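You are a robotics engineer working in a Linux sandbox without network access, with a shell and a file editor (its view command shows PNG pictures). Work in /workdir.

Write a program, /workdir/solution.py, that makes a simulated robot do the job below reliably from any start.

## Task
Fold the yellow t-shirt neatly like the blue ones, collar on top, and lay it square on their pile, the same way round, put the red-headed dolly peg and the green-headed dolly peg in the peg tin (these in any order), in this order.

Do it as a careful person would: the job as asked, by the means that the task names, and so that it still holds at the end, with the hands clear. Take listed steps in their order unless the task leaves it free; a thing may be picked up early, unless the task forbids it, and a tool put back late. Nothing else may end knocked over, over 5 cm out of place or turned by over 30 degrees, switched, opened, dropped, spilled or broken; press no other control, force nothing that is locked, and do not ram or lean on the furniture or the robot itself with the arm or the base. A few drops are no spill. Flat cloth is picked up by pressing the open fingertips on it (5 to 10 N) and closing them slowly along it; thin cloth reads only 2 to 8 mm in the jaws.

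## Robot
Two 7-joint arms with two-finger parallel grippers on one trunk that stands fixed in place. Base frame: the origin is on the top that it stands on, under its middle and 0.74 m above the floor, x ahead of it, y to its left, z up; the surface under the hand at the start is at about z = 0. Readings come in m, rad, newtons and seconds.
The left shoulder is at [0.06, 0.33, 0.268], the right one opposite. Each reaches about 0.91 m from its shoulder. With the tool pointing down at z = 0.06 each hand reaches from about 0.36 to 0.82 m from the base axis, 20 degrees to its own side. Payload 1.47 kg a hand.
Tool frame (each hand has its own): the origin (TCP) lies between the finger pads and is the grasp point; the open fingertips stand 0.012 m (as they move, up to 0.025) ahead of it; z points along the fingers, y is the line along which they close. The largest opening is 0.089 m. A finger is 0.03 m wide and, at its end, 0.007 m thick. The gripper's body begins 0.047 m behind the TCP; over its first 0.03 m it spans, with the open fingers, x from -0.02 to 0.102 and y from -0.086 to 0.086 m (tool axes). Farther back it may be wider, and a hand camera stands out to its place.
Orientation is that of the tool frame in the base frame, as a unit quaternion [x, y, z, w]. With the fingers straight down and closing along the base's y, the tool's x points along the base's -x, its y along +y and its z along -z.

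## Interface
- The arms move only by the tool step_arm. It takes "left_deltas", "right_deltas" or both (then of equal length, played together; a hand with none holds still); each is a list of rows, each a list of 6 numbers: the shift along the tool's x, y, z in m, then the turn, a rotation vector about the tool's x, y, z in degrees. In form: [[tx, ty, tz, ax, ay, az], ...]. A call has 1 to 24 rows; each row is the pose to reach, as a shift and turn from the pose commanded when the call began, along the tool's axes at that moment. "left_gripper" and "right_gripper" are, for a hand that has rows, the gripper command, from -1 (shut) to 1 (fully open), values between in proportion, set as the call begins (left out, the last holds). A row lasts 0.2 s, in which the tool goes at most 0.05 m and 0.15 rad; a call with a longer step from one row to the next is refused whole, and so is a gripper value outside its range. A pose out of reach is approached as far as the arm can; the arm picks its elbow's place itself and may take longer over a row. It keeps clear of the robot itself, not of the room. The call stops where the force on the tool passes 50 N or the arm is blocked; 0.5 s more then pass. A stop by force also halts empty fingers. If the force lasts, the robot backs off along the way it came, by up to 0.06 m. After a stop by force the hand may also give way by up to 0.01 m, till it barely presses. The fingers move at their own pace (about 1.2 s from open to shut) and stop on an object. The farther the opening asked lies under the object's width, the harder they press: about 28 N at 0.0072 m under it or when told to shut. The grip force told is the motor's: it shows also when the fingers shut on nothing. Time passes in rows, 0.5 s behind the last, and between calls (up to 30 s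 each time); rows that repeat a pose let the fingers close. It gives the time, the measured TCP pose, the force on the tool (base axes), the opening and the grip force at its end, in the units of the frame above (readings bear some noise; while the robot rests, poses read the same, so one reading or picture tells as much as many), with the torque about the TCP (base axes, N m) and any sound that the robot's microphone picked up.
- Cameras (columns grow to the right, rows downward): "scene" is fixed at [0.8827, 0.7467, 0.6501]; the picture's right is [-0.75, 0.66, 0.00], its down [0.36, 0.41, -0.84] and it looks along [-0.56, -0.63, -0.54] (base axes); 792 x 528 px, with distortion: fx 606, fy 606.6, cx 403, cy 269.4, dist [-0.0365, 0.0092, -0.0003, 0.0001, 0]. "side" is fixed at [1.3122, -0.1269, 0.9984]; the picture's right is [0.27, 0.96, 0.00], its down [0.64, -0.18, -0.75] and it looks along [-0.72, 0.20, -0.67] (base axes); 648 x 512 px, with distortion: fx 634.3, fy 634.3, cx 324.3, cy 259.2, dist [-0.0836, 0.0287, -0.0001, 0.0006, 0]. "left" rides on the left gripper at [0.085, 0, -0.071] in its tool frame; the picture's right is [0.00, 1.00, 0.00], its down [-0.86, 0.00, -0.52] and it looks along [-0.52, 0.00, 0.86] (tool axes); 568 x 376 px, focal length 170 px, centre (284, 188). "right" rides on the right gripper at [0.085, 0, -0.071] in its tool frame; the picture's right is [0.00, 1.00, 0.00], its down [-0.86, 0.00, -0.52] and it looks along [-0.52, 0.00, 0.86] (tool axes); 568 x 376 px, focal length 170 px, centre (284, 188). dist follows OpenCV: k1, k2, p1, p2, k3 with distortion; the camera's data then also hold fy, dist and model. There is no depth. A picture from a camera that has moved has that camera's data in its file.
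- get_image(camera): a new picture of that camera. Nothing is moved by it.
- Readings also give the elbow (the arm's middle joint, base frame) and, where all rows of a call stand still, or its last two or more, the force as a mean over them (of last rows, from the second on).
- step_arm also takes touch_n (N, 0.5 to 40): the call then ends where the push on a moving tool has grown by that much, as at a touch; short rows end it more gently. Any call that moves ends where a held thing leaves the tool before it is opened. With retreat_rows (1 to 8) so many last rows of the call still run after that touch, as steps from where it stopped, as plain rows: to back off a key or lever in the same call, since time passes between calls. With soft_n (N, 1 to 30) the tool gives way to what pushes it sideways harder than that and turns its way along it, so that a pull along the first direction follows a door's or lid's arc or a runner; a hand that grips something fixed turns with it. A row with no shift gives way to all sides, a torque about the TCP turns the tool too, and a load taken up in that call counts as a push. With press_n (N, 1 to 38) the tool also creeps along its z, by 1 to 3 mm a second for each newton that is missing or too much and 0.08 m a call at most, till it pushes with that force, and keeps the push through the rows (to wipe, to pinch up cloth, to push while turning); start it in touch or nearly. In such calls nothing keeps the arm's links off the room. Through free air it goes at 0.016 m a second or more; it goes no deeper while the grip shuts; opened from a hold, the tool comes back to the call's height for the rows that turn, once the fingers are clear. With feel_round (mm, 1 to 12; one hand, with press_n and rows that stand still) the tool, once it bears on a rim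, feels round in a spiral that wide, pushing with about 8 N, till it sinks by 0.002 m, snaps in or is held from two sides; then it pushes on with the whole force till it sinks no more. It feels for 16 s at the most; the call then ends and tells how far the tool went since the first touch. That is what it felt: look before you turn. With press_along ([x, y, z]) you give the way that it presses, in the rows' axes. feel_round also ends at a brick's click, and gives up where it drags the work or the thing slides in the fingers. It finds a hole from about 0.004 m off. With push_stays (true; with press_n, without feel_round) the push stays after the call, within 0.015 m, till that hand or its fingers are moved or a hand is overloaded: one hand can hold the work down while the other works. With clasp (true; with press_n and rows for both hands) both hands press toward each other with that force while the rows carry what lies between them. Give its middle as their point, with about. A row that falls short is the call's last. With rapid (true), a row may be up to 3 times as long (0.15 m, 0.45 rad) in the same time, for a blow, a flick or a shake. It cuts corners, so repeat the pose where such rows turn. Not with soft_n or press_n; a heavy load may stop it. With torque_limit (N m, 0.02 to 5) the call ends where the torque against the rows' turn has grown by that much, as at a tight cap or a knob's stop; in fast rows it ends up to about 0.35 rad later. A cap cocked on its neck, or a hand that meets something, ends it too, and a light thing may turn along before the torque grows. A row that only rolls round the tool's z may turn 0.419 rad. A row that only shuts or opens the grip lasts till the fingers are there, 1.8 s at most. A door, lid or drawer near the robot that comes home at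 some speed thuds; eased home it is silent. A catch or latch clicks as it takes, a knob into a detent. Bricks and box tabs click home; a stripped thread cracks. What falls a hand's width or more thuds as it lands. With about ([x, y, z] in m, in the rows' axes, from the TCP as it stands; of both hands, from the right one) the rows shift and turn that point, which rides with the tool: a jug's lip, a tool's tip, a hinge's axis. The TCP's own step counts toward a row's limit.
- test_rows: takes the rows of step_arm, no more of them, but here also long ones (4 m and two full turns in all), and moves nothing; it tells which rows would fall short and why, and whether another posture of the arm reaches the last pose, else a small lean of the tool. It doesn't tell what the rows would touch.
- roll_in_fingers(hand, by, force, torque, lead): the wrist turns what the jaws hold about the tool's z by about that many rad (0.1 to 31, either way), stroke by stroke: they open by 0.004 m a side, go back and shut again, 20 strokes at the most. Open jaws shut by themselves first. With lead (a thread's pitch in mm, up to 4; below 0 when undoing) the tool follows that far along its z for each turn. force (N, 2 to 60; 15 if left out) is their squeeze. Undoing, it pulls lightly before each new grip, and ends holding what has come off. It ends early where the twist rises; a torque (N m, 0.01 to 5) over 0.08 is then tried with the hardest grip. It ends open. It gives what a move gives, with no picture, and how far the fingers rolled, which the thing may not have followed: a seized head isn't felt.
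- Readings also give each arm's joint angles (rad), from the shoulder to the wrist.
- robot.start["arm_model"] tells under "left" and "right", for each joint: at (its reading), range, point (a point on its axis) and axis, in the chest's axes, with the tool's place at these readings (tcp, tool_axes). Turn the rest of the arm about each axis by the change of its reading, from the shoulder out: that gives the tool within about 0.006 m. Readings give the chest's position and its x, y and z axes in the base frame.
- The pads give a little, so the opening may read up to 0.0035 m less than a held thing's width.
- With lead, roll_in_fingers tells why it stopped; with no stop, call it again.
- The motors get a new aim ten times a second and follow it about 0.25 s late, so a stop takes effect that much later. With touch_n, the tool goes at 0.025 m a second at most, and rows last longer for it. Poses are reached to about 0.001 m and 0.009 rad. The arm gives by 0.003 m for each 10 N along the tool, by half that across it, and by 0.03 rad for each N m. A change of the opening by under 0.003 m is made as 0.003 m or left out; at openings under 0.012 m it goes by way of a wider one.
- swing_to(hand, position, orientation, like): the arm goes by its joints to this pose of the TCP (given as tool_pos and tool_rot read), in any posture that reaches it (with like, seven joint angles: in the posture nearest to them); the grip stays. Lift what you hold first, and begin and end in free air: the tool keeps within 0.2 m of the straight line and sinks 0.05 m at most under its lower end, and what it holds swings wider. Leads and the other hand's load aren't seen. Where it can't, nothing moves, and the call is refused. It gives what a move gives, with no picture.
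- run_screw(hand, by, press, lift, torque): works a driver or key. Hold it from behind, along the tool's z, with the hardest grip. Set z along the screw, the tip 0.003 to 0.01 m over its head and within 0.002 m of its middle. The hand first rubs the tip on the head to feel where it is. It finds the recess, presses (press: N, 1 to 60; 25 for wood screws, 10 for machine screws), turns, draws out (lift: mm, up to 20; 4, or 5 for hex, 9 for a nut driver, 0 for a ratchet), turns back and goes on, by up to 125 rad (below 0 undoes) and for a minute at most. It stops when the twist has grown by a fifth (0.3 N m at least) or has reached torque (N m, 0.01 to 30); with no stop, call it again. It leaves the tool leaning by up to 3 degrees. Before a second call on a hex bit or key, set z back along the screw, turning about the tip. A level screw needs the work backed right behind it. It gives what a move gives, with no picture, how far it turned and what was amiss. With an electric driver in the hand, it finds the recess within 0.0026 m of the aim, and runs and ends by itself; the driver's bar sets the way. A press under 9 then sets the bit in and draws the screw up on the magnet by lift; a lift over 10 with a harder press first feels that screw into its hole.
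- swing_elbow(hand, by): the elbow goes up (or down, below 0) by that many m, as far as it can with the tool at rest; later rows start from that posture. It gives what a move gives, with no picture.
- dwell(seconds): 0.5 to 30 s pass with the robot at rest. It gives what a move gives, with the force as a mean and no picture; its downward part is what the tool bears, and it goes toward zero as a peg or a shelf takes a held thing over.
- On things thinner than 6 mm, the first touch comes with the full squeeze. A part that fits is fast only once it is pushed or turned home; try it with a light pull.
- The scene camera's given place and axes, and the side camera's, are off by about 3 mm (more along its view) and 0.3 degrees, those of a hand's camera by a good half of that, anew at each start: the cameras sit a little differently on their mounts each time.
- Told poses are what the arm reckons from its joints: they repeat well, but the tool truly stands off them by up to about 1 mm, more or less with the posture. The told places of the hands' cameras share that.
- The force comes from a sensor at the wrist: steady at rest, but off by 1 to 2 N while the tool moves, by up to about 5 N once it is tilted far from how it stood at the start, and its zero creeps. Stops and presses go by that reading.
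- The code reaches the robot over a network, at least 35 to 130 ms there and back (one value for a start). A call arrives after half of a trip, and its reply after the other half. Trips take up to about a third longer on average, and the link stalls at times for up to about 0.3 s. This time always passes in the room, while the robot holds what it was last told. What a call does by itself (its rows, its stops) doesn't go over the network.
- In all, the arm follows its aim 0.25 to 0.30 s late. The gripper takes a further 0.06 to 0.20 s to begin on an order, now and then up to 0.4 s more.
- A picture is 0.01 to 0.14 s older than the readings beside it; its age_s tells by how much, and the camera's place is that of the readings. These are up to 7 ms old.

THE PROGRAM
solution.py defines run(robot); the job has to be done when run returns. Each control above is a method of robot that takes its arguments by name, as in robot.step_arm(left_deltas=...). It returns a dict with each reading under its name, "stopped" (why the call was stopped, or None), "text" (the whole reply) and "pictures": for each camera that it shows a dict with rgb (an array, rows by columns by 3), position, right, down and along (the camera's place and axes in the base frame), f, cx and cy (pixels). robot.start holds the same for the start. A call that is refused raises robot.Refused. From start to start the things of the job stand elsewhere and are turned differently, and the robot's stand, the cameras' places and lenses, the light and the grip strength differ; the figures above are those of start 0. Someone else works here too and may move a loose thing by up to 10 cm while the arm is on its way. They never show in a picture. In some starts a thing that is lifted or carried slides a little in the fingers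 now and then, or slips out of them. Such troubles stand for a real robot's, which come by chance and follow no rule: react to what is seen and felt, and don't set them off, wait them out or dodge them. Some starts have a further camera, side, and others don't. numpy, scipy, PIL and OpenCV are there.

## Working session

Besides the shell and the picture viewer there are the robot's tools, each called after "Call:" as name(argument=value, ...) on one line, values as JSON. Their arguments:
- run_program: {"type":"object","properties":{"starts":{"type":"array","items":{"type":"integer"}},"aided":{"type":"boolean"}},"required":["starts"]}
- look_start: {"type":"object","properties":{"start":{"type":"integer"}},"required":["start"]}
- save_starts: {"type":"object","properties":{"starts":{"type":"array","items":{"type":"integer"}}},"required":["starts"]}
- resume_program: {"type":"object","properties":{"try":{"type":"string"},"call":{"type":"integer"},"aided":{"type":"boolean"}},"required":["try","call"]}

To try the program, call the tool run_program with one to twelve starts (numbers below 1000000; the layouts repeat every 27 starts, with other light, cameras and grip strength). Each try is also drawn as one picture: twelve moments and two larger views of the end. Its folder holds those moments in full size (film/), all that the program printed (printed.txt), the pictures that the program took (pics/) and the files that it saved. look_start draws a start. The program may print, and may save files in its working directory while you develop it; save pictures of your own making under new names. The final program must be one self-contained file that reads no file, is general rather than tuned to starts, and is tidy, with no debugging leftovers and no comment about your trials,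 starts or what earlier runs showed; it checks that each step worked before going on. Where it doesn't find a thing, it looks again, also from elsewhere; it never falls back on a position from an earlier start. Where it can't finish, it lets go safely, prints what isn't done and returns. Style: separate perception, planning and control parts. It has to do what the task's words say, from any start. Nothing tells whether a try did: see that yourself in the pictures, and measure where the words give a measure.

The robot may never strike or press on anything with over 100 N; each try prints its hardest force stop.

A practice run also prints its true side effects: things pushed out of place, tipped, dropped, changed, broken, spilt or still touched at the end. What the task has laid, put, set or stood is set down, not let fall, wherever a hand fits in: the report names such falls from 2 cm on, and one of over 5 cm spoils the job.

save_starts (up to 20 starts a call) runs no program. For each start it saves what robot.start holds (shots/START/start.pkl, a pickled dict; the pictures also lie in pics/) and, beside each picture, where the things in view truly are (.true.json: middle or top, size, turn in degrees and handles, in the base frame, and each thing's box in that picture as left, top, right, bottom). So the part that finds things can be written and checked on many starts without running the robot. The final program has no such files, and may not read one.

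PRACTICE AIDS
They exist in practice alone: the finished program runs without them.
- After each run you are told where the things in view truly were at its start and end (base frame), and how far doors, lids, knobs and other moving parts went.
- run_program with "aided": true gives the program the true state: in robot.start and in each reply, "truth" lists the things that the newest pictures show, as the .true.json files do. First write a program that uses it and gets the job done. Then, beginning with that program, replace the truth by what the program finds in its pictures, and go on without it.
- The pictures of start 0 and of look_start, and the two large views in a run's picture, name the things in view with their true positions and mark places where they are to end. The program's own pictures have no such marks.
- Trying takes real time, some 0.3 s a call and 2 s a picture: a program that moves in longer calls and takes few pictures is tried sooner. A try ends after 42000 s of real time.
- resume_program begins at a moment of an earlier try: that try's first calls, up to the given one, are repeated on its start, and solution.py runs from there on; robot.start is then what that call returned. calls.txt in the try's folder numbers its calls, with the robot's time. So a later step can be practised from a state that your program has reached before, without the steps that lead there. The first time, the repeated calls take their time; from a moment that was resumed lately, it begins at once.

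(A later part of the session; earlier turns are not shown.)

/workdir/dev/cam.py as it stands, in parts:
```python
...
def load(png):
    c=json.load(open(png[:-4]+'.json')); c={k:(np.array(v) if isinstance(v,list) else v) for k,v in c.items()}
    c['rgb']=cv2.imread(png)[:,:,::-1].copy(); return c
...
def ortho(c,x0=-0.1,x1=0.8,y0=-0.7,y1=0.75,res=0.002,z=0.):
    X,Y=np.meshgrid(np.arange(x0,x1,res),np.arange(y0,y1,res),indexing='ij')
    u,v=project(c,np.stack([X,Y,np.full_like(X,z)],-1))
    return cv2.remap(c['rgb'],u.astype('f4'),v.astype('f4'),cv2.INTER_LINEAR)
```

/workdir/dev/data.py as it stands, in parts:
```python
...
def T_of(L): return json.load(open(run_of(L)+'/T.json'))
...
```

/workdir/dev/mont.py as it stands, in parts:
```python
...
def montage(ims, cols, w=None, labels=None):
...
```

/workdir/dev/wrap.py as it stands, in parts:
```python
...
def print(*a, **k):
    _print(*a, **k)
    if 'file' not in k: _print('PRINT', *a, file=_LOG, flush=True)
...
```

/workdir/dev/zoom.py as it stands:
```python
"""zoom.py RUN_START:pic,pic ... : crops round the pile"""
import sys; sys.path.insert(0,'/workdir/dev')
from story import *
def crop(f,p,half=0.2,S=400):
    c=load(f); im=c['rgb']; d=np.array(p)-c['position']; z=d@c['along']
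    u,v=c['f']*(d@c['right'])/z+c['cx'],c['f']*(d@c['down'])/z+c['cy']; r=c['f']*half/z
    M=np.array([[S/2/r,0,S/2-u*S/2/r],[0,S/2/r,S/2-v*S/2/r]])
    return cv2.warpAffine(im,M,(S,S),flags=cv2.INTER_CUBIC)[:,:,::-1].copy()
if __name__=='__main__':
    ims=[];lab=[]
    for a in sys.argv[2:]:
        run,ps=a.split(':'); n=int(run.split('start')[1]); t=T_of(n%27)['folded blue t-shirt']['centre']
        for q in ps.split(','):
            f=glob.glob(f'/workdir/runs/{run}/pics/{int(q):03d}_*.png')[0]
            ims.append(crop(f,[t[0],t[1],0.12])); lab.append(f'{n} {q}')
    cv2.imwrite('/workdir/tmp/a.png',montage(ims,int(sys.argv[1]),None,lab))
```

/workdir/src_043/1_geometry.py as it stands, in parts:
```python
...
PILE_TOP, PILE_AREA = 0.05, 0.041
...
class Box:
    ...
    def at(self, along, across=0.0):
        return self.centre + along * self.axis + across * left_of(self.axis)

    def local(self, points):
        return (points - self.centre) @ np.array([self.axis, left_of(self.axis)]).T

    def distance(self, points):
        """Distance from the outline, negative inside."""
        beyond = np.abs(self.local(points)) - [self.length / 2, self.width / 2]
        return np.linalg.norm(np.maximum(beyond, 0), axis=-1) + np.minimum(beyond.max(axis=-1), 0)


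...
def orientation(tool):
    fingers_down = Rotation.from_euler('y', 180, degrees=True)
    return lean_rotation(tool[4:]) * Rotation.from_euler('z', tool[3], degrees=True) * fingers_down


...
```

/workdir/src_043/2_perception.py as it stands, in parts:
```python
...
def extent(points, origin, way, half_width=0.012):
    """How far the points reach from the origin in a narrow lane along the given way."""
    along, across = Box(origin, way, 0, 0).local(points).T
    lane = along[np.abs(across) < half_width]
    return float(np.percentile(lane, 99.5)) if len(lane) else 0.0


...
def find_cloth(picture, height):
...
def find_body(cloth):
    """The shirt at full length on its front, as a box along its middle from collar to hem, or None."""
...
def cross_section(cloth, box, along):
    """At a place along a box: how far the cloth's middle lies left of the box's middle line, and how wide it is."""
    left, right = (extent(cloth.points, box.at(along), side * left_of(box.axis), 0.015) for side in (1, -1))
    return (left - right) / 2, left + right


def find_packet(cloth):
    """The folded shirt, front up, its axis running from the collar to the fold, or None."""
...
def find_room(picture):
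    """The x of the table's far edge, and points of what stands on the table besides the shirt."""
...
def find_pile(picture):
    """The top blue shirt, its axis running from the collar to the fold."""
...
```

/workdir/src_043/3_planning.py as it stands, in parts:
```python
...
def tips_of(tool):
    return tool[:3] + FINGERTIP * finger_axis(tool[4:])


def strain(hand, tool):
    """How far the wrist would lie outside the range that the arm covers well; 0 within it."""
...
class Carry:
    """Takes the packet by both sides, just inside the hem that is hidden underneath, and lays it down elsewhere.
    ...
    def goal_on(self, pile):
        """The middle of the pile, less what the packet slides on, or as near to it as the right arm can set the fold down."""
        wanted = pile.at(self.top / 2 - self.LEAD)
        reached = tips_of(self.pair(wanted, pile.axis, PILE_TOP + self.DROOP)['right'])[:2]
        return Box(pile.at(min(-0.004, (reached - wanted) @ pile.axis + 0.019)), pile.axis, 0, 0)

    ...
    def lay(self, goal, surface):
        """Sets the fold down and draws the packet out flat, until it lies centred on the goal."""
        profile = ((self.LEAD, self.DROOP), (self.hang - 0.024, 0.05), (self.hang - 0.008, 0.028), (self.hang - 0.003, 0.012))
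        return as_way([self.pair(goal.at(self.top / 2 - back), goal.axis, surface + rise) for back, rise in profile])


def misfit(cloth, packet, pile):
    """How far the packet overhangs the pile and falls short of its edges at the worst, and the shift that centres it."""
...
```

View /workdir/tmp/a.png

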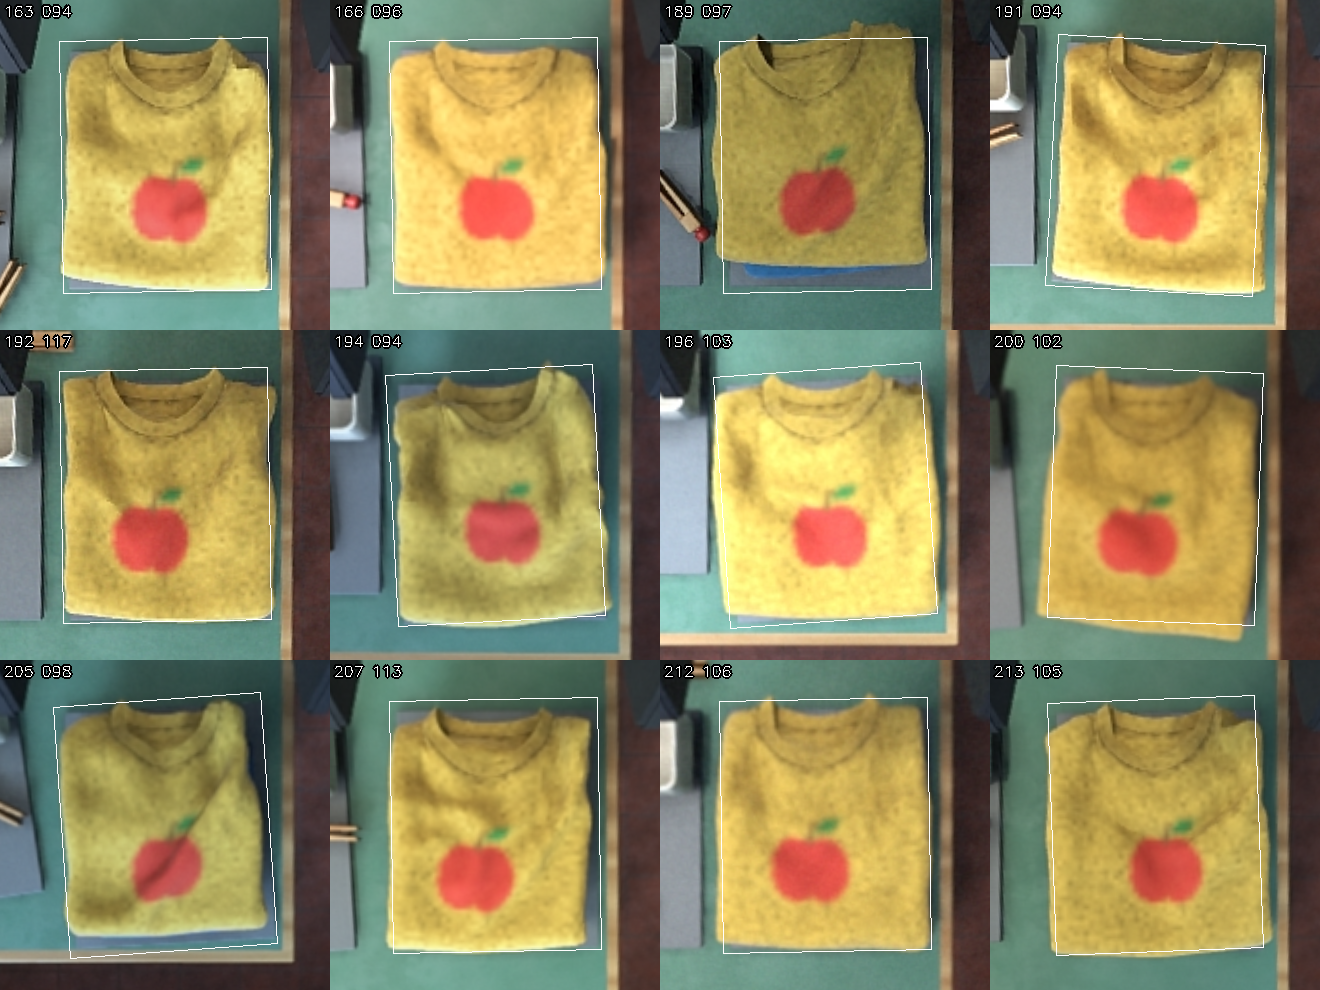

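```bash
cd /workdir && ls runs/043_start212 runs/043_start212/film; cat runs/043_start212/printed.txt; sed -n 85,123p runs/043_start212/calls.txt | tr '\n' ';'; ls runs/043_start212/pics/*.png | tail -14
```

```text
runs/043_start212:
calls.txt
film
film.png
pics
printed.txt
solution.py

runs/043_start212/film:
00_0s.png
01_20s.png
02_35s.png
03_58s.png
04_77s.png
05_101s.png
06_114s.png
07_137s.png
08_165s.png
09_197s.png
10_223s.png
11_250s.png
A try with the red peg failed: it is not in the jaws
Done: the yellow shirt lies folded on the pile, and both pegs are in the tin.
85 187.5 s get_image;86 188.6 s get_image;87 190.4 s step_arm;88 190.6 s get_image;89 191.5 s step_arm;90 195.3 s step_arm;91 196.2 s step_arm;92 197.4 s step_arm;93 200.1 s step_arm;94 202.6 s step_arm;95 202.7 s get_image;96 203.8 s get_image;97 205.5 s step_arm;98 205.6 s get_image;99 206.6 s step_arm;100 210.0 s step_arm;101 212.3 s step_arm;102 213.6 s step_arm;103 215.0 s step_arm;104 217.7 s step_arm;105 217.8 s get_image;106 223.4 s step_arm;107 225.5 s step_arm;108 227.3 s step_arm;109 227.4 s get_image;110 228.5 s get_image;111 230.4 s step_arm;112 230.5 s get_image;113 231.4 s step_arm;114 235.2 s step_arm;115 236.1 s step_arm;116 237.3 s step_arm;117 238.8 s step_arm;118 241.4 s step_arm;119 241.4 s get_image;120 246.2 s step_arm;121 248.4 s step_arm;122 250.1 s step_arm;123 250.2 s get_image;runs/043_start212/pics/093_left.png
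runs/043_start212/pics/106_left.png
runs/043_start212/pics/109_left.png
runs/043_start212/pics/110_left.png
runs/043_start212/pics/112_left.png
runs/043_start212/pics/120_left.png
runs/043_start212/pics/121_left.png
runs/043_start212/pics/123_left.png
runs/043_start212/pics/131_left.png
runs/043_start212/pics/136_left.png
runs/043_start212/pics/137_left.png
runs/043_start212/pics/139_left.png
runs/043_start212/pics/147_left.png
runs/043_start212/pics/152_left.png
```

View /workdir/runs/043_start212/film.png

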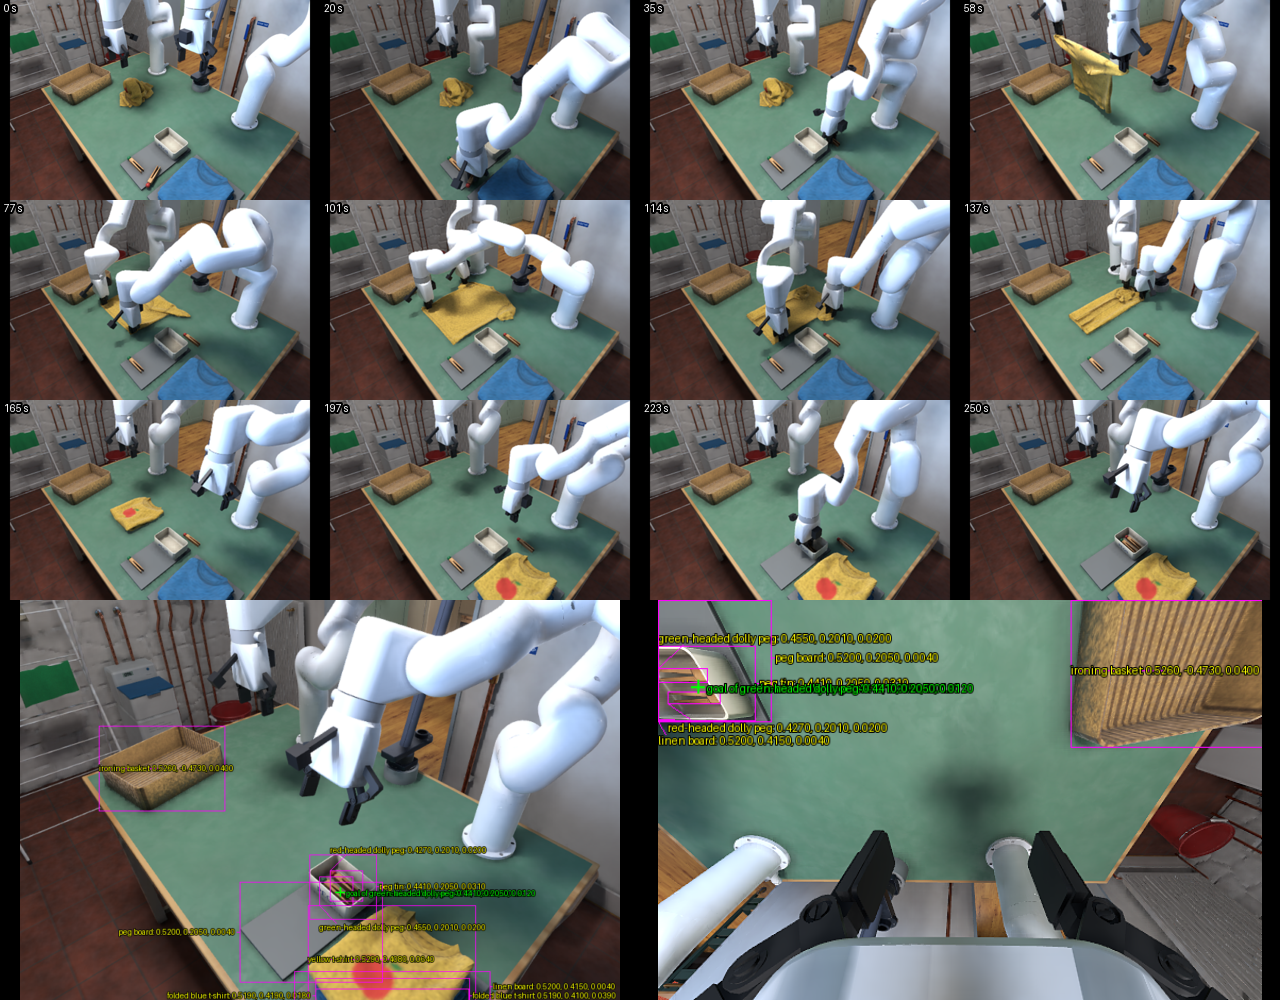

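```bash
cd /workdir && python3 - <<'EOF'
for n in (212,192):
    L=[l.split() for l in open(f'runs/043_start{n}/calls.txt') if l[0].isdigit()]
    t=[float(l[1]) for l in L]
    print(n,' '.join(f"{l[0]}:{b-a:.1f}{'p' if l[3]=='get_image' else ''}" for l,a,b in zip(L,[0]+t,t)))
EOF
head -3 runs/043_start212/calls.txt
python3 - <<'EOF'
import sys; sys.path.insert(0,'/workdir/dev')
from zoom import *
F=sorted(glob.glob('/workdir/runs/043_start212/pics/*left.png'))
print([f[-12:-9] for f in F])
F=[f for f in F if f[-12:-9] in ('110','112','120','121','123','131','136','139','147')]
ims=[cv2.imread(f) for f in F]
cv2.imwrite('/workdir/tmp/a.png',montage(ims,3,None,[f[-12:-9] for f in F]))
EOF
```

```text
212 1:3.1 2:4.8 3:0.1p 4:0.1p 5:1.3 6:0.1p 7:2.2 8:0.1p 9:2.3 10:0.1p 11:1.1 12:3.5 13:1.5 14:2.1 15:3.8 16:2.6 17:0.1p 18:6.0 19:2.4 20:1.7 21:0.1p 22:1.1 23:0.2p 24:2.9 25:1.3 26:5.7 27:4.3 28:3.3 29:3.8 30:2.6 31:2.5 32:0.1p 33:3.4 34:1.3 35:5.6 36:3.1 37:1.5 38:4.5 39:2.5 40:1.7 41:0.1p 42:3.9 43:1.2 44:5.7 45:3.4 46:3.1 47:2.6 48:0.1p 49:3.4 50:1.3 51:2.5 52:3.0 53:3.1 54:2.3 55:0.1p 56:3.4 57:1.9 58:5.7 59:4.0 60:2.6 61:2.7 62:0.2p 63:1.3 64:1.7 65:1.3 66:5.4 67:1.5 68:1.1 69:2.6 70:0.1p 71:1.9 72:0.1p 73:1.3 74:2.6 75:1.2 76:2.3 77:2.1 78:4.3 79:2.7 80:1.4 81:1.9 82:2.5 83:0.1p 84:1.2 85:0.1p 86:1.1p 87:1.8 88:0.2p 89:0.9 90:3.8 91:0.9 92:1.2 93:2.7 94:2.5 95:0.1p 96:1.1p 97:1.7 98:0.1p 99:1.0 100:3.4 101:2.3 102:1.3 103:1.4 104:2.7 105:0.1p 106:5.6 107:2.1 108:1.8 109:0.1p 110:1.1p 111:1.9 112:0.1p 113:0.9 114:3.8 115:0.9 116:1.2 117:1.5 118:2.6 119:0.0p 120:4.8 121:2.2 122:1.7 123:0.1p
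192 1:3.1 2:4.8 3:0.1p 4:0.1p 5:2.0 6:0.1p 7:2.8 8:0.1p 9:1.3 10:0.0p 11:1.7 12:3.5 13:1.4 14:1.3 15:3.5 16:2.5 17:0.1p 18:5.1 19:2.0 20:1.8 21:0.1p 22:1.1 23:0.1p 24:1.7 25:2.0 26:1.2 27:2.3 28:2.0 29:3.3 30:1.7 31:0.1p 32:2.6 33:1.3 34:5.6 35:3.3 36:2.9 37:3.9 38:2.6 39:2.5 40:0.1p 41:3.3 42:1.2 43:5.6 44:3.1 45:1.2 46:4.4 47:2.8 48:2.3 49:0.1p 50:3.3 51:1.3 52:5.6 53:2.6 54:3.1 55:2.6 56:0.1p 57:3.3 58:1.2 59:5.7 60:3.0 61:3.1 62:1.4 63:0.1p 64:2.6 65:1.2 66:2.5 67:4.0 68:3.3 69:2.2 70:0.1p 71:1.2 72:1.7 73:1.2 74:5.5 75:1.4 76:1.1 77:2.4 78:0.1p 79:1.2 80:0.1p 81:1.1 82:2.6 83:1.3 84:1.4 85:2.2 86:2.3 87:4.2 88:2.7 89:1.6 90:1.9 91:2.6 92:0.1p 93:1.1 94:0.1p 95:1.0p 96:2.6 97:0.1p 98:0.8 99:3.8 100:1.4 101:1.3 102:1.2 103:2.5 104:0.1p 105:5.5 106:2.4 107:2.4 108:0.1p 109:1.0p 110:1.9 111:0.1p 112:0.9 113:3.5 114:1.4 115:1.2 116:3.3 117:2.7 118:0.1p 119:4.8 120:2.2 121:1.7 122:0.1p
1 3.1 s swing_to
2 7.9 s swing_to
3 8.0 s get_image
['000', '004', '007', '009', '012', '021', '026', '093', '106', '109', '110', '112', '120', '121', '123', '131', '136', '137', '139', '147', '152']
```

View /workdir/tmp/a.png

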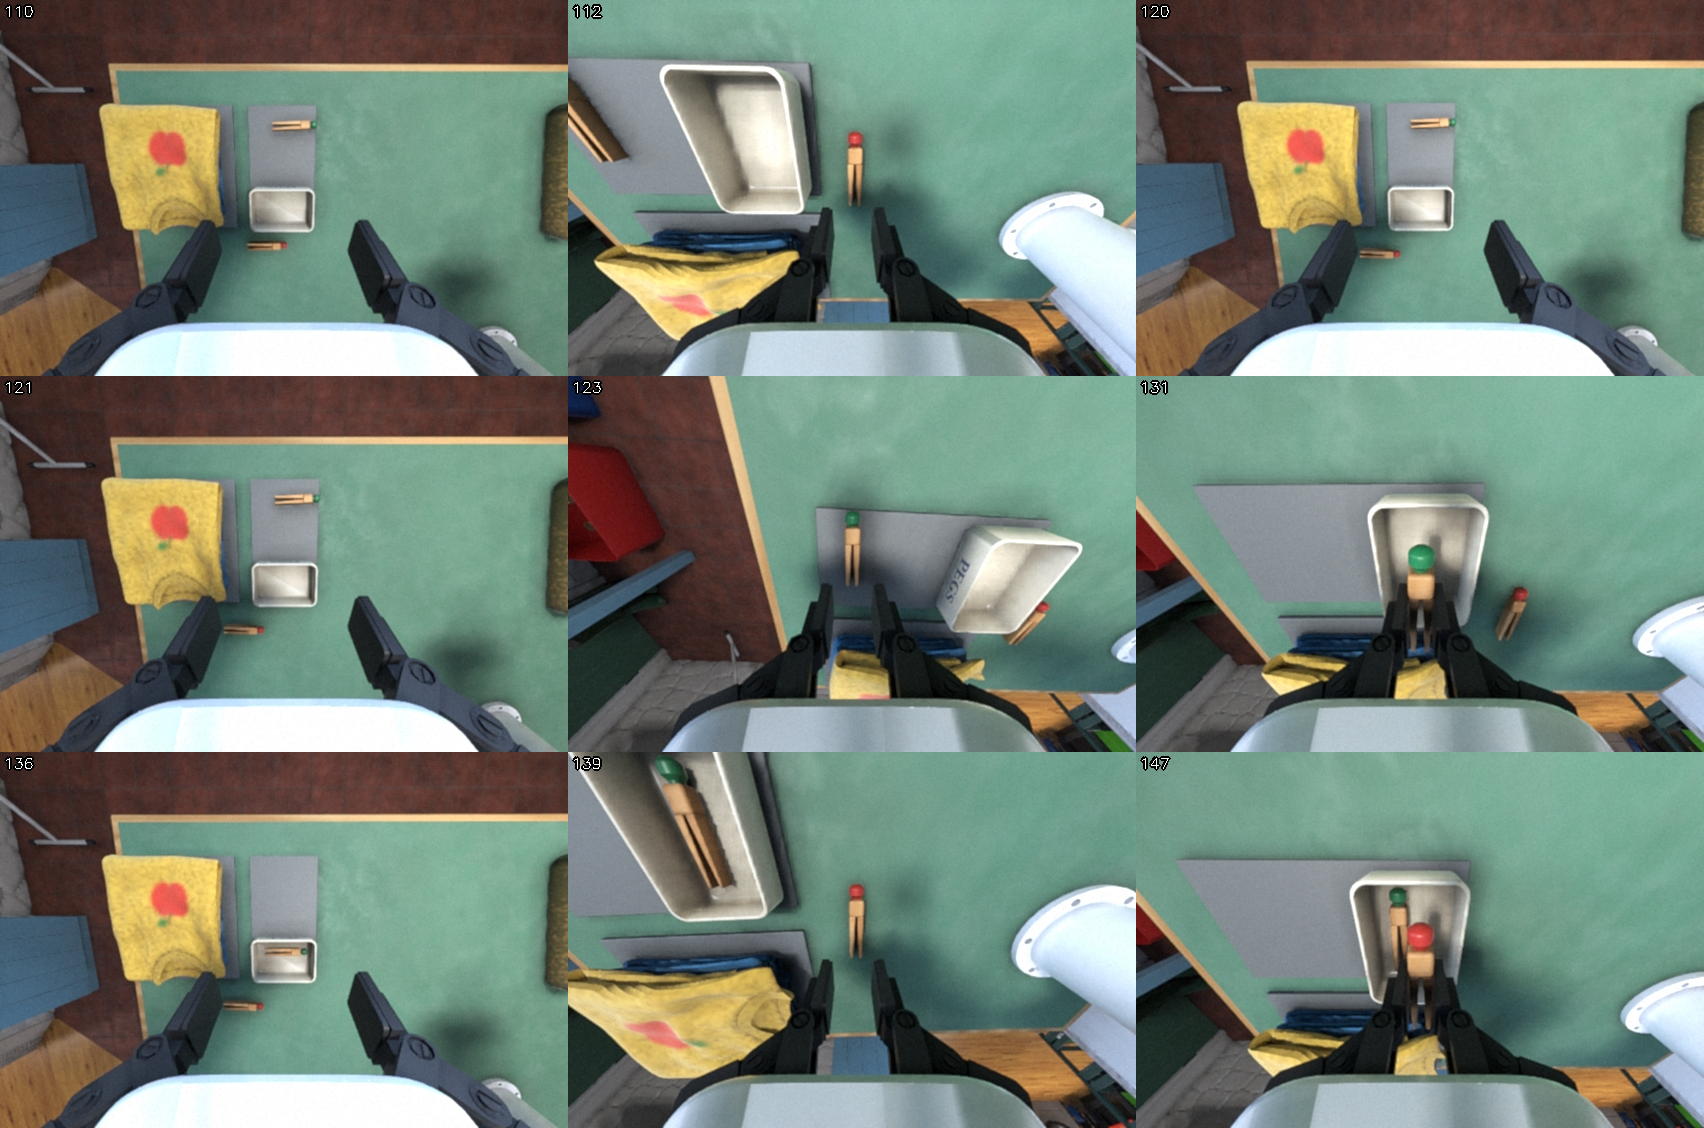

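```bash
cd /workdir && cat dev/final.py; cat > tmp/t13.py <<'EOF'
import sys; sys.path.insert(0,'/workdir/dev')
from zoom import *
ims=[];lab=[]
for R,n in (('033',135),('035',151),('040',162),('040',178),('043',189),('043',205)):
    run=f'/workdir/runs/{R}_start{n}'; t=T_of(n%27)['folded blue t-shirt']['centre']
    F=sorted(glob.glob(run+'/pics/*left.png')); k=0; pile=None
    for f in F[1:]:
        p=load(f); q=find_pile(p)
        if q is not None: pile=q; continue
        c=find_cloth(p,PILE_TOP+.012)
        if c is None or pile is None or pile.distance(c.points.mean(0))>0 or np.linalg.norm(p['position'][:2]-pile.centre)>.15: continue
        S=300;h=.16;m=pile.centre
        im=ortho(p,m[0]-h,m[0]+h,m[1]-h,m[1]+h,res=2*h/S,z=.062)[:S,:S,::-1].copy()
        P=np.array([pile.at(a*pile.length/2,b*pile.width/2) for a,b in ((1,1),(1,-1),(-1,-1),(-1,1))]); P=((P-m+h)/(2*h)*S)[:,::-1]
        cv2.polylines(im,[P.round().astype('i4')],True,(255,255,255),1)
        ims.append(im); lab.append(f'{n} {f[-12:-9]}')
        mid=pile.local(c.points)[:,1].mean()
        print(n,f[-12:-9],'pile',pile.centre.round(3),round(pile.length,3),'reach R,M,L',[round(1e3*extent(c.points,pile.at(0,mid+s*.072),pile.axis)) for s in (-1,0,1)],'mid',round(mid*1e3),'misfit',np.round(misfit(c,find_packet(c),pile)[:2],3) if find_packet(c) else None)
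        k+=1
        if k==2: break
cv2.imwrite('/workdir/tmp/a.png',montage(ims,6,None,lab))
EOF
python3 tmp/t13.py
```

```text
"""final.py RUN [starts]: last overhead look at the pile (no log needed), with the pile's outline at the start"""
import sys; sys.path.insert(0,'/workdir/dev')
from zoom import *
runs=sorted(glob.glob(f'/workdir/runs/{sys.argv[1]}_*'),key=lambda r:int(r.split('start')[1]))
if sys.argv[2:]: runs=[r for r in runs if r.split('start')[1] in sys.argv[2:]]
ims=[];lab=[]
for run in runs:
    n=int(run.split('start')[1]); b=T_of(n%27)['folded blue t-shirt']; t=b['centre']
    F=[f for f in sorted(glob.glob(run+'/pics/*left.png'))[1:] if np.linalg.norm(np.array(json.load(open(f[:-3]+'json'))['position'][:2])-t[:2]-[.015,0])<.05]
    p=load(F[-1]); S=330; res=0.3/S
    im=ortho(p,t[0]-0.15,t[0]+0.15,t[1]-0.15,t[1]+0.15,res=res,z=0.064)[:S,:S,::-1].copy()
    B=Box(np.zeros(2),direction(b['yaw']-90),0.229,0.189)
    cv2.polylines(im,[np.array([(B.at(i*0.1145,j*0.0945)[::-1]+0.15)/res for i,j in ((1,1),(1,-1),(-1,-1),(-1,1))]).round().astype('i4')],True,(255,255,255),1)
    ims.append(im); lab.append(f'{n} {F[-1][-12:-9]}'); B.centre=np.array(t[:2])
    c=find_cloth(p,.064)
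    if c is None: print(n,'no cloth'); continue
    k=find_packet(c); q=B.local(c.points); lo,hi=np.percentile(q,[.1,99.9],axis=0)*1000
    print(n,'x %.0f..%.0f y %.0f..%.0f'%(lo[0],hi[0],lo[1],hi[1]), 'packet L%.0f W%.0f turn %.0f'%(k.length*1e3,k.width*1e3,heading(k.axis)-heading(B.axis)) if k else 'no packet')
cv2.imwrite('/workdir/tmp/a.png',montage(ims,4,None,lab))
135 093 pile [0.518 0.513] 0.228 reach R,M,L [89, 92, 85] mid -5 misfit [0.011 0.024]
151 093 pile [0.425 0.556] 0.225 reach R,M,L [91, 101, 100] mid -2 misfit [0.01  0.011]
151 098 pile [0.425 0.556] 0.225 reach R,M,L [95, 103, 101] mid -2 misfit [0.009 0.01 ]
162 094 pile [0.517 0.51 ] 0.227 reach R,M,L [88, 102, 106] mid 3 misfit [0.005 0.007]
162 099 pile [0.517 0.51 ] 0.227 reach R,M,L [94, 107, 108] mid 0 misfit [0.002 0.01 ]
178 093 pile [0.426 0.556] 0.23 reach R,M,L [87, 102, 106] mid 1 misfit [0.014 0.011]
178 098 pile [0.426 0.556] 0.23 reach R,M,L [100, 108, 108] mid -2 misfit [0.003 0.007]
189 093 pile [0.519 0.514] 0.226 reach R,M,L [78, 87, 89] mid -7 misfit [0.021 0.025]
189 097 pile [0.519 0.514] 0.226 reach R,M,L [82, 89, 89] mid -7 misfit [0.013 0.024]
205 093 pile [0.423 0.557] 0.225 reach R,M,L [84, 94, 96] mid -2 misfit [0.014 0.017]
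205 098 pile [0.423 0.557] 0.225 reach R,M,L [90, 96, 98] mid -4 misfit [0.004 0.016]
```

View /workdir/tmp/a.png

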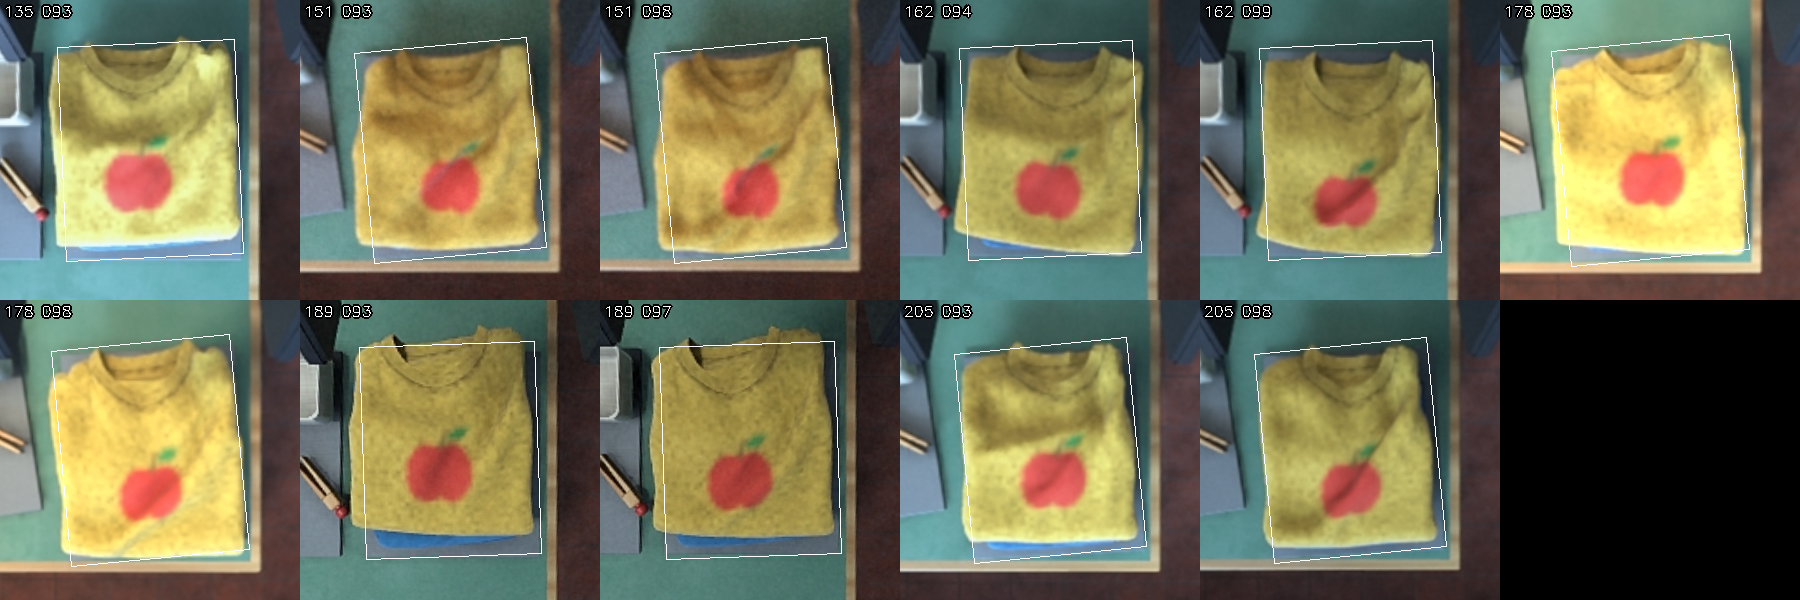

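```bash
cd /workdir; cat dev/wrap.py | cut -c1-260; echo ----; cut -c1-260 dev/a_corner.py; echo ----; python3 - <<'EOF'
L=[l.split() for l in open(f'runs/043_start189/calls.txt') if l[0].isdigit()]
t=[float(l[1]) for l in L]
print(' '.join(f"{l[0]}:{b-a:.1f}{'p' if l[3]=='get_image' else ''}" for l,a,b in zip(L,[0]+t,t)))
EOF
ls runs/043_start189/pics/*.png | xargs -n1 basename | tr '\n' ' '
```

```text
# ------------------------------------------------------------------ development add-on
import time as _time, pickle as _pickle
_LOG = open('log.txt', 'w')
def say(*a): print(*a, file=_LOG, flush=True)
def _things(rep):
    T = rep.get('truth', []); T = T if isinstance(T, list) else T['things']
    out = {}
    for t in T:
        if 'centre' in t and (t['name'] not in out or t['centre'][2] > out[t['name']]['centre'][2]): out[t['name']] = t
    return out
def _fmt(b):
    if isinstance(b, Box): return '(%.3f %.3f a%.0f L%.3f W%.3f)' % (*b.centre, heading(b.axis), b.length, b.width)
    if isinstance(b, Cloth): return 'cloth area %.3f hem %s body %s packet %s' % (b.area, _fmt(_F['find_hem'](b)), _fmt(_F['find_body'](b)), _fmt(_F['find_packet'](b)))
    if isinstance(b, dict): return str({k: np.round(v, 3).tolist() for k, v in b.items()})
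    return str(b)
_F = {k: globals()[k] for k in ('find_hem', 'find_body', 'find_packet', 'find_cloth', 'find_pile', 'find_tin', 'find_peg', 'heads_in_tin', 'find_held_head')}
def _logged(name):
    def f(*a):
        t = _time.process_time(); r = _F[name](*a); say('      ', name, a[1] if name == 'find_peg' else '', _fmt(r), 'cpu %.2f' % (_time.process_time() - t)); return r
    return f
for _k in ('find_cloth', 'find_pile', 'find_tin', 'find_peg', 'heads_in_tin', 'find_held_head'): globals()[_k] = _logged(_k)
class Enough(Exception): pass
class Spy:
    def __init__(s, robot):
        s.r = robot; s.start = robot.start; s.Refused = robot.Refused; s.n = 0; s.t0 = _time.time(); s.seen = {}; s.t = 0
    def where(s):
        import sys
        f, out = sys._getframe(2), []
        while f:
            n = f.f_code.co_name
            if not n.startswith(('_', '<')) and n not in ('run', 'achieve', 'do_shirt', 'spread', 'move', 'travel') and 'Job' in str(type(f.f_locals.get('self'))) + ('Job' if 'Arms' in str(type(f.f_locals.get('self'))) else '') and n not in out: out.append(n)
            f = f.f_back
        return '/'.join(out[::-1])
    def log(s, l, w):
        s.n += 1; s.t = l['t']
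        say(f"[{_time.time()-s.t0:.0f}s t={l['t']:.1f} c{s.n}] {w}", *[f"{h[0]}:{np.round(l[h+'_tool_pos'],3)} F{np.round(l[h+'_contact_force'],1)} w{l[h+'_width']*1000:.1f} q{np.round(l[h+'_joint angles'][:3],1)}" for h in HANDS], (l['stopped'] or '')[:90])
        extra = [t for t in l['text'].split('\n') if t and not t.startswith(('left_', 'right_', 'chest', 't:', 'left joints allow', 'right joints allow'))]
        if extra and not l['stopped']: say('     TEXT', ' | '.join(extra)[:400])
        return l
    cap = 1e9
    def step_arm(s, **a):
        if s.t > s.cap: raise Enough()
        return s.log(s.r.step_arm(**a), s.where())
    def swing_to(s, **a): return s.log(s.r.swing_to(**a), 'swing')
    def get_image(s, camera):
        r = s.r.get_image(camera=camera); s.n += 1
        for k, t in _things(r).items():
            d = {q: t[q] for q in ('centre', 'yaw', 'tilt', 'corners', 'own_corners', 'neck', 'lies_open', 'top_z') if q in t}
            d.update({q: t[q] for q in t if q not in d and q not in ('name', 'size', 'box', 'foot_top_z', 'box_px') and 'yellow' in k})
            if d != s.seen.get(k) and any(w in k for w in ('shirt', 'peg')) and 'board' not in k: say('     truth', k, d)
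            s.seen[k] = d
        say(f'   c{s.n} photo {camera}')
        return r
def _snap_after(name, cams):
    old = getattr(Arms, name)
    def f(self, *a, **k):
        try: return old(self, *a, **k)
        finally:
            for c in cams:
                if c in self.robot.start['pictures'] or c == 'scene': self.robot.get_image(camera=c)
    setattr(Arms, name, f)
_print = print
def print(*a, **k):
    _print(*a, **k)
    if 'file' not in k: _print('PRINT', *a, file=_LOG, flush=True)
_run = run
def layout_of(robot):
    c = np.array(_things(robot.start)['yellow t-shirt']['centre'][:2])
    return int(np.linalg.norm(np.array(TINS) - c, axis=1).argmin())
----
MODE = 'stroke'
def run(robot):
    r = Spy(robot); job = Job(r); arms = job.arms
    pile = job.pile = Box(np.array([0.520, 0.511]), direction(1.5), 0.229, 0.189); job.table_end = 0.7; job.cloth_place = np.array([0.42, 0.02])
    def probe(tag):
        job.cloth = None; cloth = job.look_at_cloth()
        T = _things(r.get_image(camera='scene')); y = T['yellow t-shirt']; c = np.array(y['corners']); q = np.c_[pile.local(c[:, :2]), c[:, 2]]
        q = q[np.argsort(q[:, 0])]; p = q[:2]; q = q[2:]; q = q[np.argsort(q[:, 1])]; p = p[np.argsort(p[:, 1])]
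        f = lambda v: (np.array(v) * 1000).round().astype(int).tolist()
        _print('PROBE', tag, 'R', f(q[0]), 'L', f(q[1]), 'back', f(p), 'neck', f(pile.local(np.array(y['neck'][:2]))), 'top', y['top_z'], 'pile', T.get('folded blue t-shirt', {}).get('centre'),
               'fold', f([extent(cloth.points, pile.at(0, a), pile.axis) for a in (-0.075, -0.04, 0, 0.04, 0.075)]))
        return cloth
    cloth = job.look_at_cloth(); packet = find_packet(cloth); job.look_from({})
    job.carry_to_pile(Carry(cloth, packet, 0.181, Carry.SHALLOW_BITE))
    cloth = probe('laid')
    if MODE == 'stroke':
        a, b = pile.at(0.035, -0.06), pile.at(0.07, -0.058)
        arms.travel({'left': tips_at(a, 0.15, 180)}, 0.025)
        arms.move({'left': [tips_at(a, PILE_TOP + 0.05, 180), tips_at(a, PILE_TOP + 0.018, 180)]}, 0.02); _print('F', arms.state['left_contact_force'])
        arms.move({'left': [tips_at(b, PILE_TOP + 0.018, 180), tips_at(b, PILE_TOP + 0.1, 180)]}, [0.008, 0.02])
    else:
        # jaws across the right side's edge, close to the fold; the corner is drawn forward and inward
        along = extent(cloth.points, pile.at(0, -0.07), pile.axis) - 0.022
        edge = extent(cloth.points, pile.at(along), -left_of(pile.axis))
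        grip = tips_at(pile.at(along, -edge + 0.014), PILE_TOP + 0.006, heading(pile.axis) + 180)
        arms.travel({'left': shifted(grip, z=0.1)}, 0.04)
        arms.move({'left': [shifted(grip, z=0.04), grip]}, 0.02); _print('F', arms.state['left_contact_force'])
        arms.stay(['left'], 4, opening=0); _print('w', arms.width('left')); r.get_image(camera='scene')
        pull = 0.026 * pile.axis + 0.008 * left_of(pile.axis)
        arms.move({'left': [shifted(grip, z=0.012), shifted(grip, pull, 0.012), shifted(grip, pull, 0.004)]}, 0.01); r.get_image(camera='scene')
        arms.release(['left'], 0.04)
    probe(MODE)
----
1:3.2 2:4.6 3:0.1p 4:0.0p 5:2.0 6:0.0p 7:2.8 8:0.0p 9:0.1p 10:1.9 11:0.0p 12:2.7 13:1.2 14:5.6 15:3.6 16:2.7 17:4.3 18:2.4 19:2.4 20:0.0p 21:3.0 22:1.2 23:5.6 24:3.2 25:1.0 26:4.4 27:3.2 28:2.2 29:0.1p 30:3.4 31:1.2 32:2.2 33:2.4 34:3.0 35:1.6 36:0.0p 37:2.8 38:1.2 39:1.6 40:2.3 41:3.0 42:2.2 43:0.1p 44:3.9 45:1.2 46:2.0 47:4.0 48:2.9 49:1.9 50:0.1p 51:2.4 52:1.6 53:1.2 54:5.4 55:1.0 56:0.9 57:1.0 58:0.1p 59:1.2 60:0.0p 61:1.3 62:2.3 63:1.2 64:1.2 65:2.2 66:2.0 67:4.4 68:2.5 69:1.4 70:2.0 71:1.9 72:0.0p 73:1.6 74:2.8 75:1.7 76:0.1p 77:1.8 78:0.1p 79:0.9p 80:2.2 81:0.1p 82:1.6 83:3.4 84:1.3 85:1.2 86:2.2 87:2.5 88:0.1p 89:5.5 90:2.2 91:1.6 92:0.0p 93:1.0p 94:1.6 95:0.0p 96:0.9 97:3.4 98:0.7 99:1.2 100:3.2 101:2.5 102:0.0p 103:4.8 104:2.0 105:1.5 106:0.1p
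000_left.png 000_right.png 000_scene.png 000_side.png 004_left.png 005_right.png 007_left.png 009_left.png 010_left.png 013_right.png 026_right.png 039_right.png 048_right.png 057_right.png 066_right.png 076_right.png 078_left.png 093_left.png 097_left.png 100_left.png 101_left.png 103_left.png 111_left.png 116_left.png 117_left.png 119_left.png 127_left.png 132_left.png 
```

```bash
cd /workdir && cat > tmp/t14.py <<'EOF'
import sys; sys.path.insert(0,'/workdir/dev')
from zoom import *
for R,n in (('033',135),('035',151),('040',162),('040',178),('043',189),('043',205)):
    run=f'/workdir/runs/{R}_start{n}'; F=sorted(glob.glob(run+'/pics/*right.png'))[1:]
    te,ob=find_room(load(F[0]))
    for f in F:
        c=find_cloth(load(f),.005); b=find_body(c)
        if b is not None: hw=cross_section(c,b,b.length/2-.022)[1]
    c=find_cloth(load(F[-1]),.01); k=find_packet(c)
    pile=[q for q in (find_pile(load(f)) for f in sorted(glob.glob(run+'/pics/*left.png'))[1:]) if q is not None][-1]
    C=Carry(c,k,hw,Carry.SHALLOW_BITE); g=C.goal_on(pile)
    print(n,'te',round(te,3),'hemw %.4f W %.3f bite %.4f span %.3f top %.3f hang %.3f goal %.4f'%(hw,k.width,C.bite,C.span,C.top,C.hang,pile.local(g.centre)[0]),pile)
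    for t in C.lay(g,PILE_TOP)['right']: print('    R',np.round(pile.local(tips_of(t)[:2]),3),np.round(t,3),round(np.hypot(*t[4:])),round(strain('right',t),4), 'roll',round(np.degrees(np.arcsin(orientation(t).apply([0,1,0])[2]))))
EOF
python3 tmp/t14.py
```

```text
135 te 0.71 hemw 0.1800 W 0.186 bite 0.0280 span 0.128 top 0.227 hang 0.159 goal -0.0090 Box(centre=array([0.51798856, 0.51337911]), axis=array([0.99916307, 0.04090426]), length=np.float64(0.2284971484723543), width=np.float64(0.18935051100075875))
    R [ 0.028 -0.064] [5.37000e-01 4.31000e-01 1.51000e-01 1.82344e+02 3.45540e+01 5.51730e+01] 65 0.0056 roll -48
    R [-0.031 -0.064] [4.81000e-01 4.32000e-01 1.17000e-01 1.82344e+02 2.21510e+01 4.01320e+01] 46 0.0 roll -38
    R [-0.047 -0.064] [4.66000e-01 4.32000e-01 9.60000e-02 1.82344e+02 2.01470e+01 3.78790e+01] 43 0.0 roll -36
    R [-0.052 -0.064] [4.61000e-01 4.32000e-01 8.00000e-02 1.82344e+02 1.99690e+01 3.79950e+01] 43 0.0 roll -36
151 te 0.572 hemw 0.1680 W 0.196 bite 0.0390 span 0.116 top 0.223 hang 0.163 goal -0.0070 Box(centre=array([0.42483259, 0.55554129]), axis=array([0.99543591, 0.09543238]), length=np.float64(0.2245090836790944), width=np.float64(0.18372951700611392))
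    R [ 0.028 -0.058] [4.49000e-01 4.80000e-01 1.51000e-01 1.85476e+02 2.80420e+01 5.84220e+01] 65 0.0058 roll -51
    R [-0.035 -0.058] [3.89000e-01 4.78000e-01 1.17000e-01 1.85476e+02 1.77530e+01 4.35990e+01] 47 0.0 roll -40
    R [-0.051 -0.058] [3.73000e-01 4.77000e-01 9.60000e-02 1.85476e+02 1.59880e+01 4.11450e+01] 44 0.0 roll -38
    R [-0.056 -0.058] [3.69000e-01 4.76000e-01 8.00000e-02 1.85476e+02 1.57870e+01 4.12450e+01] 44 0.0 roll -39
162 te 0.71 hemw 0.1740 W 0.184 bite 0.0300 span 0.122 top 0.222 hang 0.164 goal -0.0050 Box(centre=array([0.5169869 , 0.51026621]), axis=array([0.99909301, 0.04258109]), length=np.float64(0.2265787346831833), width=np.float64(0.1856218042572323))
    R [ 0.03  -0.061] [5.3700e-01 4.3100e-01 1.5100e-01 1.8244e+02 3.4572e+01 5.5151e+01] 65 0.0058 roll -48
    R [-0.035 -0.061] [4.7600e-01 4.3200e-01 1.1700e-01 1.8244e+02 2.1981e+01 4.0239e+01] 46 0.0 roll -38
    R [-0.051 -0.061] [4.6100e-01 4.3200e-01 9.6000e-02 1.8244e+02 1.9983e+01 3.7978e+01] 43 0.0 roll -36
    R [-0.056 -0.061] [4.5600e-01 4.3200e-01 8.1000e-02 1.8244e+02 1.9113e+01 3.6763e+01] 41 0.0 roll -35
178 te 0.574 hemw 0.1760 W 0.190 bite 0.0329 span 0.124 top 0.237 hang 0.149 goal -0.0090 Box(centre=array([0.42558335, 0.55591105]), axis=array([0.99560576, 0.09364383]), length=np.float64(0.23024368945547052), width=np.float64(0.19041154532088478))
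    R [ 0.034 -0.062] [4.55000e-01 4.77000e-01 1.50000e-01 1.85373e+02 2.87170e+01 5.86740e+01] 65 0.0056 roll -51
    R [-0.015 -0.062] [4.09000e-01 4.75000e-01 1.16000e-01 1.85373e+02 2.00820e+01 4.63470e+01] 51 0.0 roll -43
    R [-0.031 -0.062] [3.94000e-01 4.74000e-01 9.50000e-02 1.85373e+02 1.82230e+01 4.39420e+01] 48 0.0 roll -41
    R [-0.036 -0.062] [3.89000e-01 4.74000e-01 7.90000e-02 1.85373e+02 1.80100e+01 4.40490e+01] 48 0.0 roll -41
189 te 0.712 hemw 0.1662 W 0.186 bite 0.0342 span 0.114 top 0.225 hang 0.161 goal -0.0190 Box(centre=array([0.51906743, 0.51379752]), axis=array([0.99939797, 0.0346944 ]), length=np.float64(0.22602126765076314), width=np.float64(0.18633466594484127))
    R [ 0.018 -0.057] [5.27000e-01 4.38000e-01 1.51000e-01 1.81988e+02 3.37920e+01 5.55890e+01] 65 0.006 roll -49
    R [-0.043 -0.057] [4.69000e-01 4.39000e-01 1.17000e-01 1.81988e+02 2.22400e+01 4.17940e+01] 47 0.0 roll -40
    R [-0.059 -0.057] [4.54000e-01 4.39000e-01 9.60000e-02 1.81988e+02 2.02470e+01 3.95340e+01] 44 0.0 roll -38
    R [-0.064 -0.057] [4.49000e-01 4.39000e-01 8.00000e-02 1.81988e+02 1.93840e+01 3.83170e+01] 43 0.0 roll -37
205 te 0.578 hemw 0.1711 W 0.177 bite 0.0275 span 0.118 top 0.224 hang 0.162 goal -0.0070 Box(centre=array([0.42283881, 0.55678318]), axis=array([0.99521247, 0.09773503]), length=np.float64(0.22461252206136983), width=np.float64(0.18427953360452268))
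    R [ 0.029 -0.059] [4.48000e-01 4.80000e-01 1.50000e-01 1.85609e+02 2.84100e+01 5.93820e+01] 66 0.0056 roll -51
    R [-0.033 -0.059] [3.89000e-01 4.78000e-01 1.17000e-01 1.85609e+02 1.75700e+01 4.31370e+01] 47 0.0 roll -40
    R [-0.049 -0.059] [3.74000e-01 4.77000e-01 9.60000e-02 1.85609e+02 1.63560e+01 4.20740e+01] 45 0.0 roll -39
    R [-0.054 -0.059] [3.69000e-01 4.77000e-01 8.00000e-02 1.85609e+02 1.56130e+01 4.07740e+01] 44 0.0 roll -38
```

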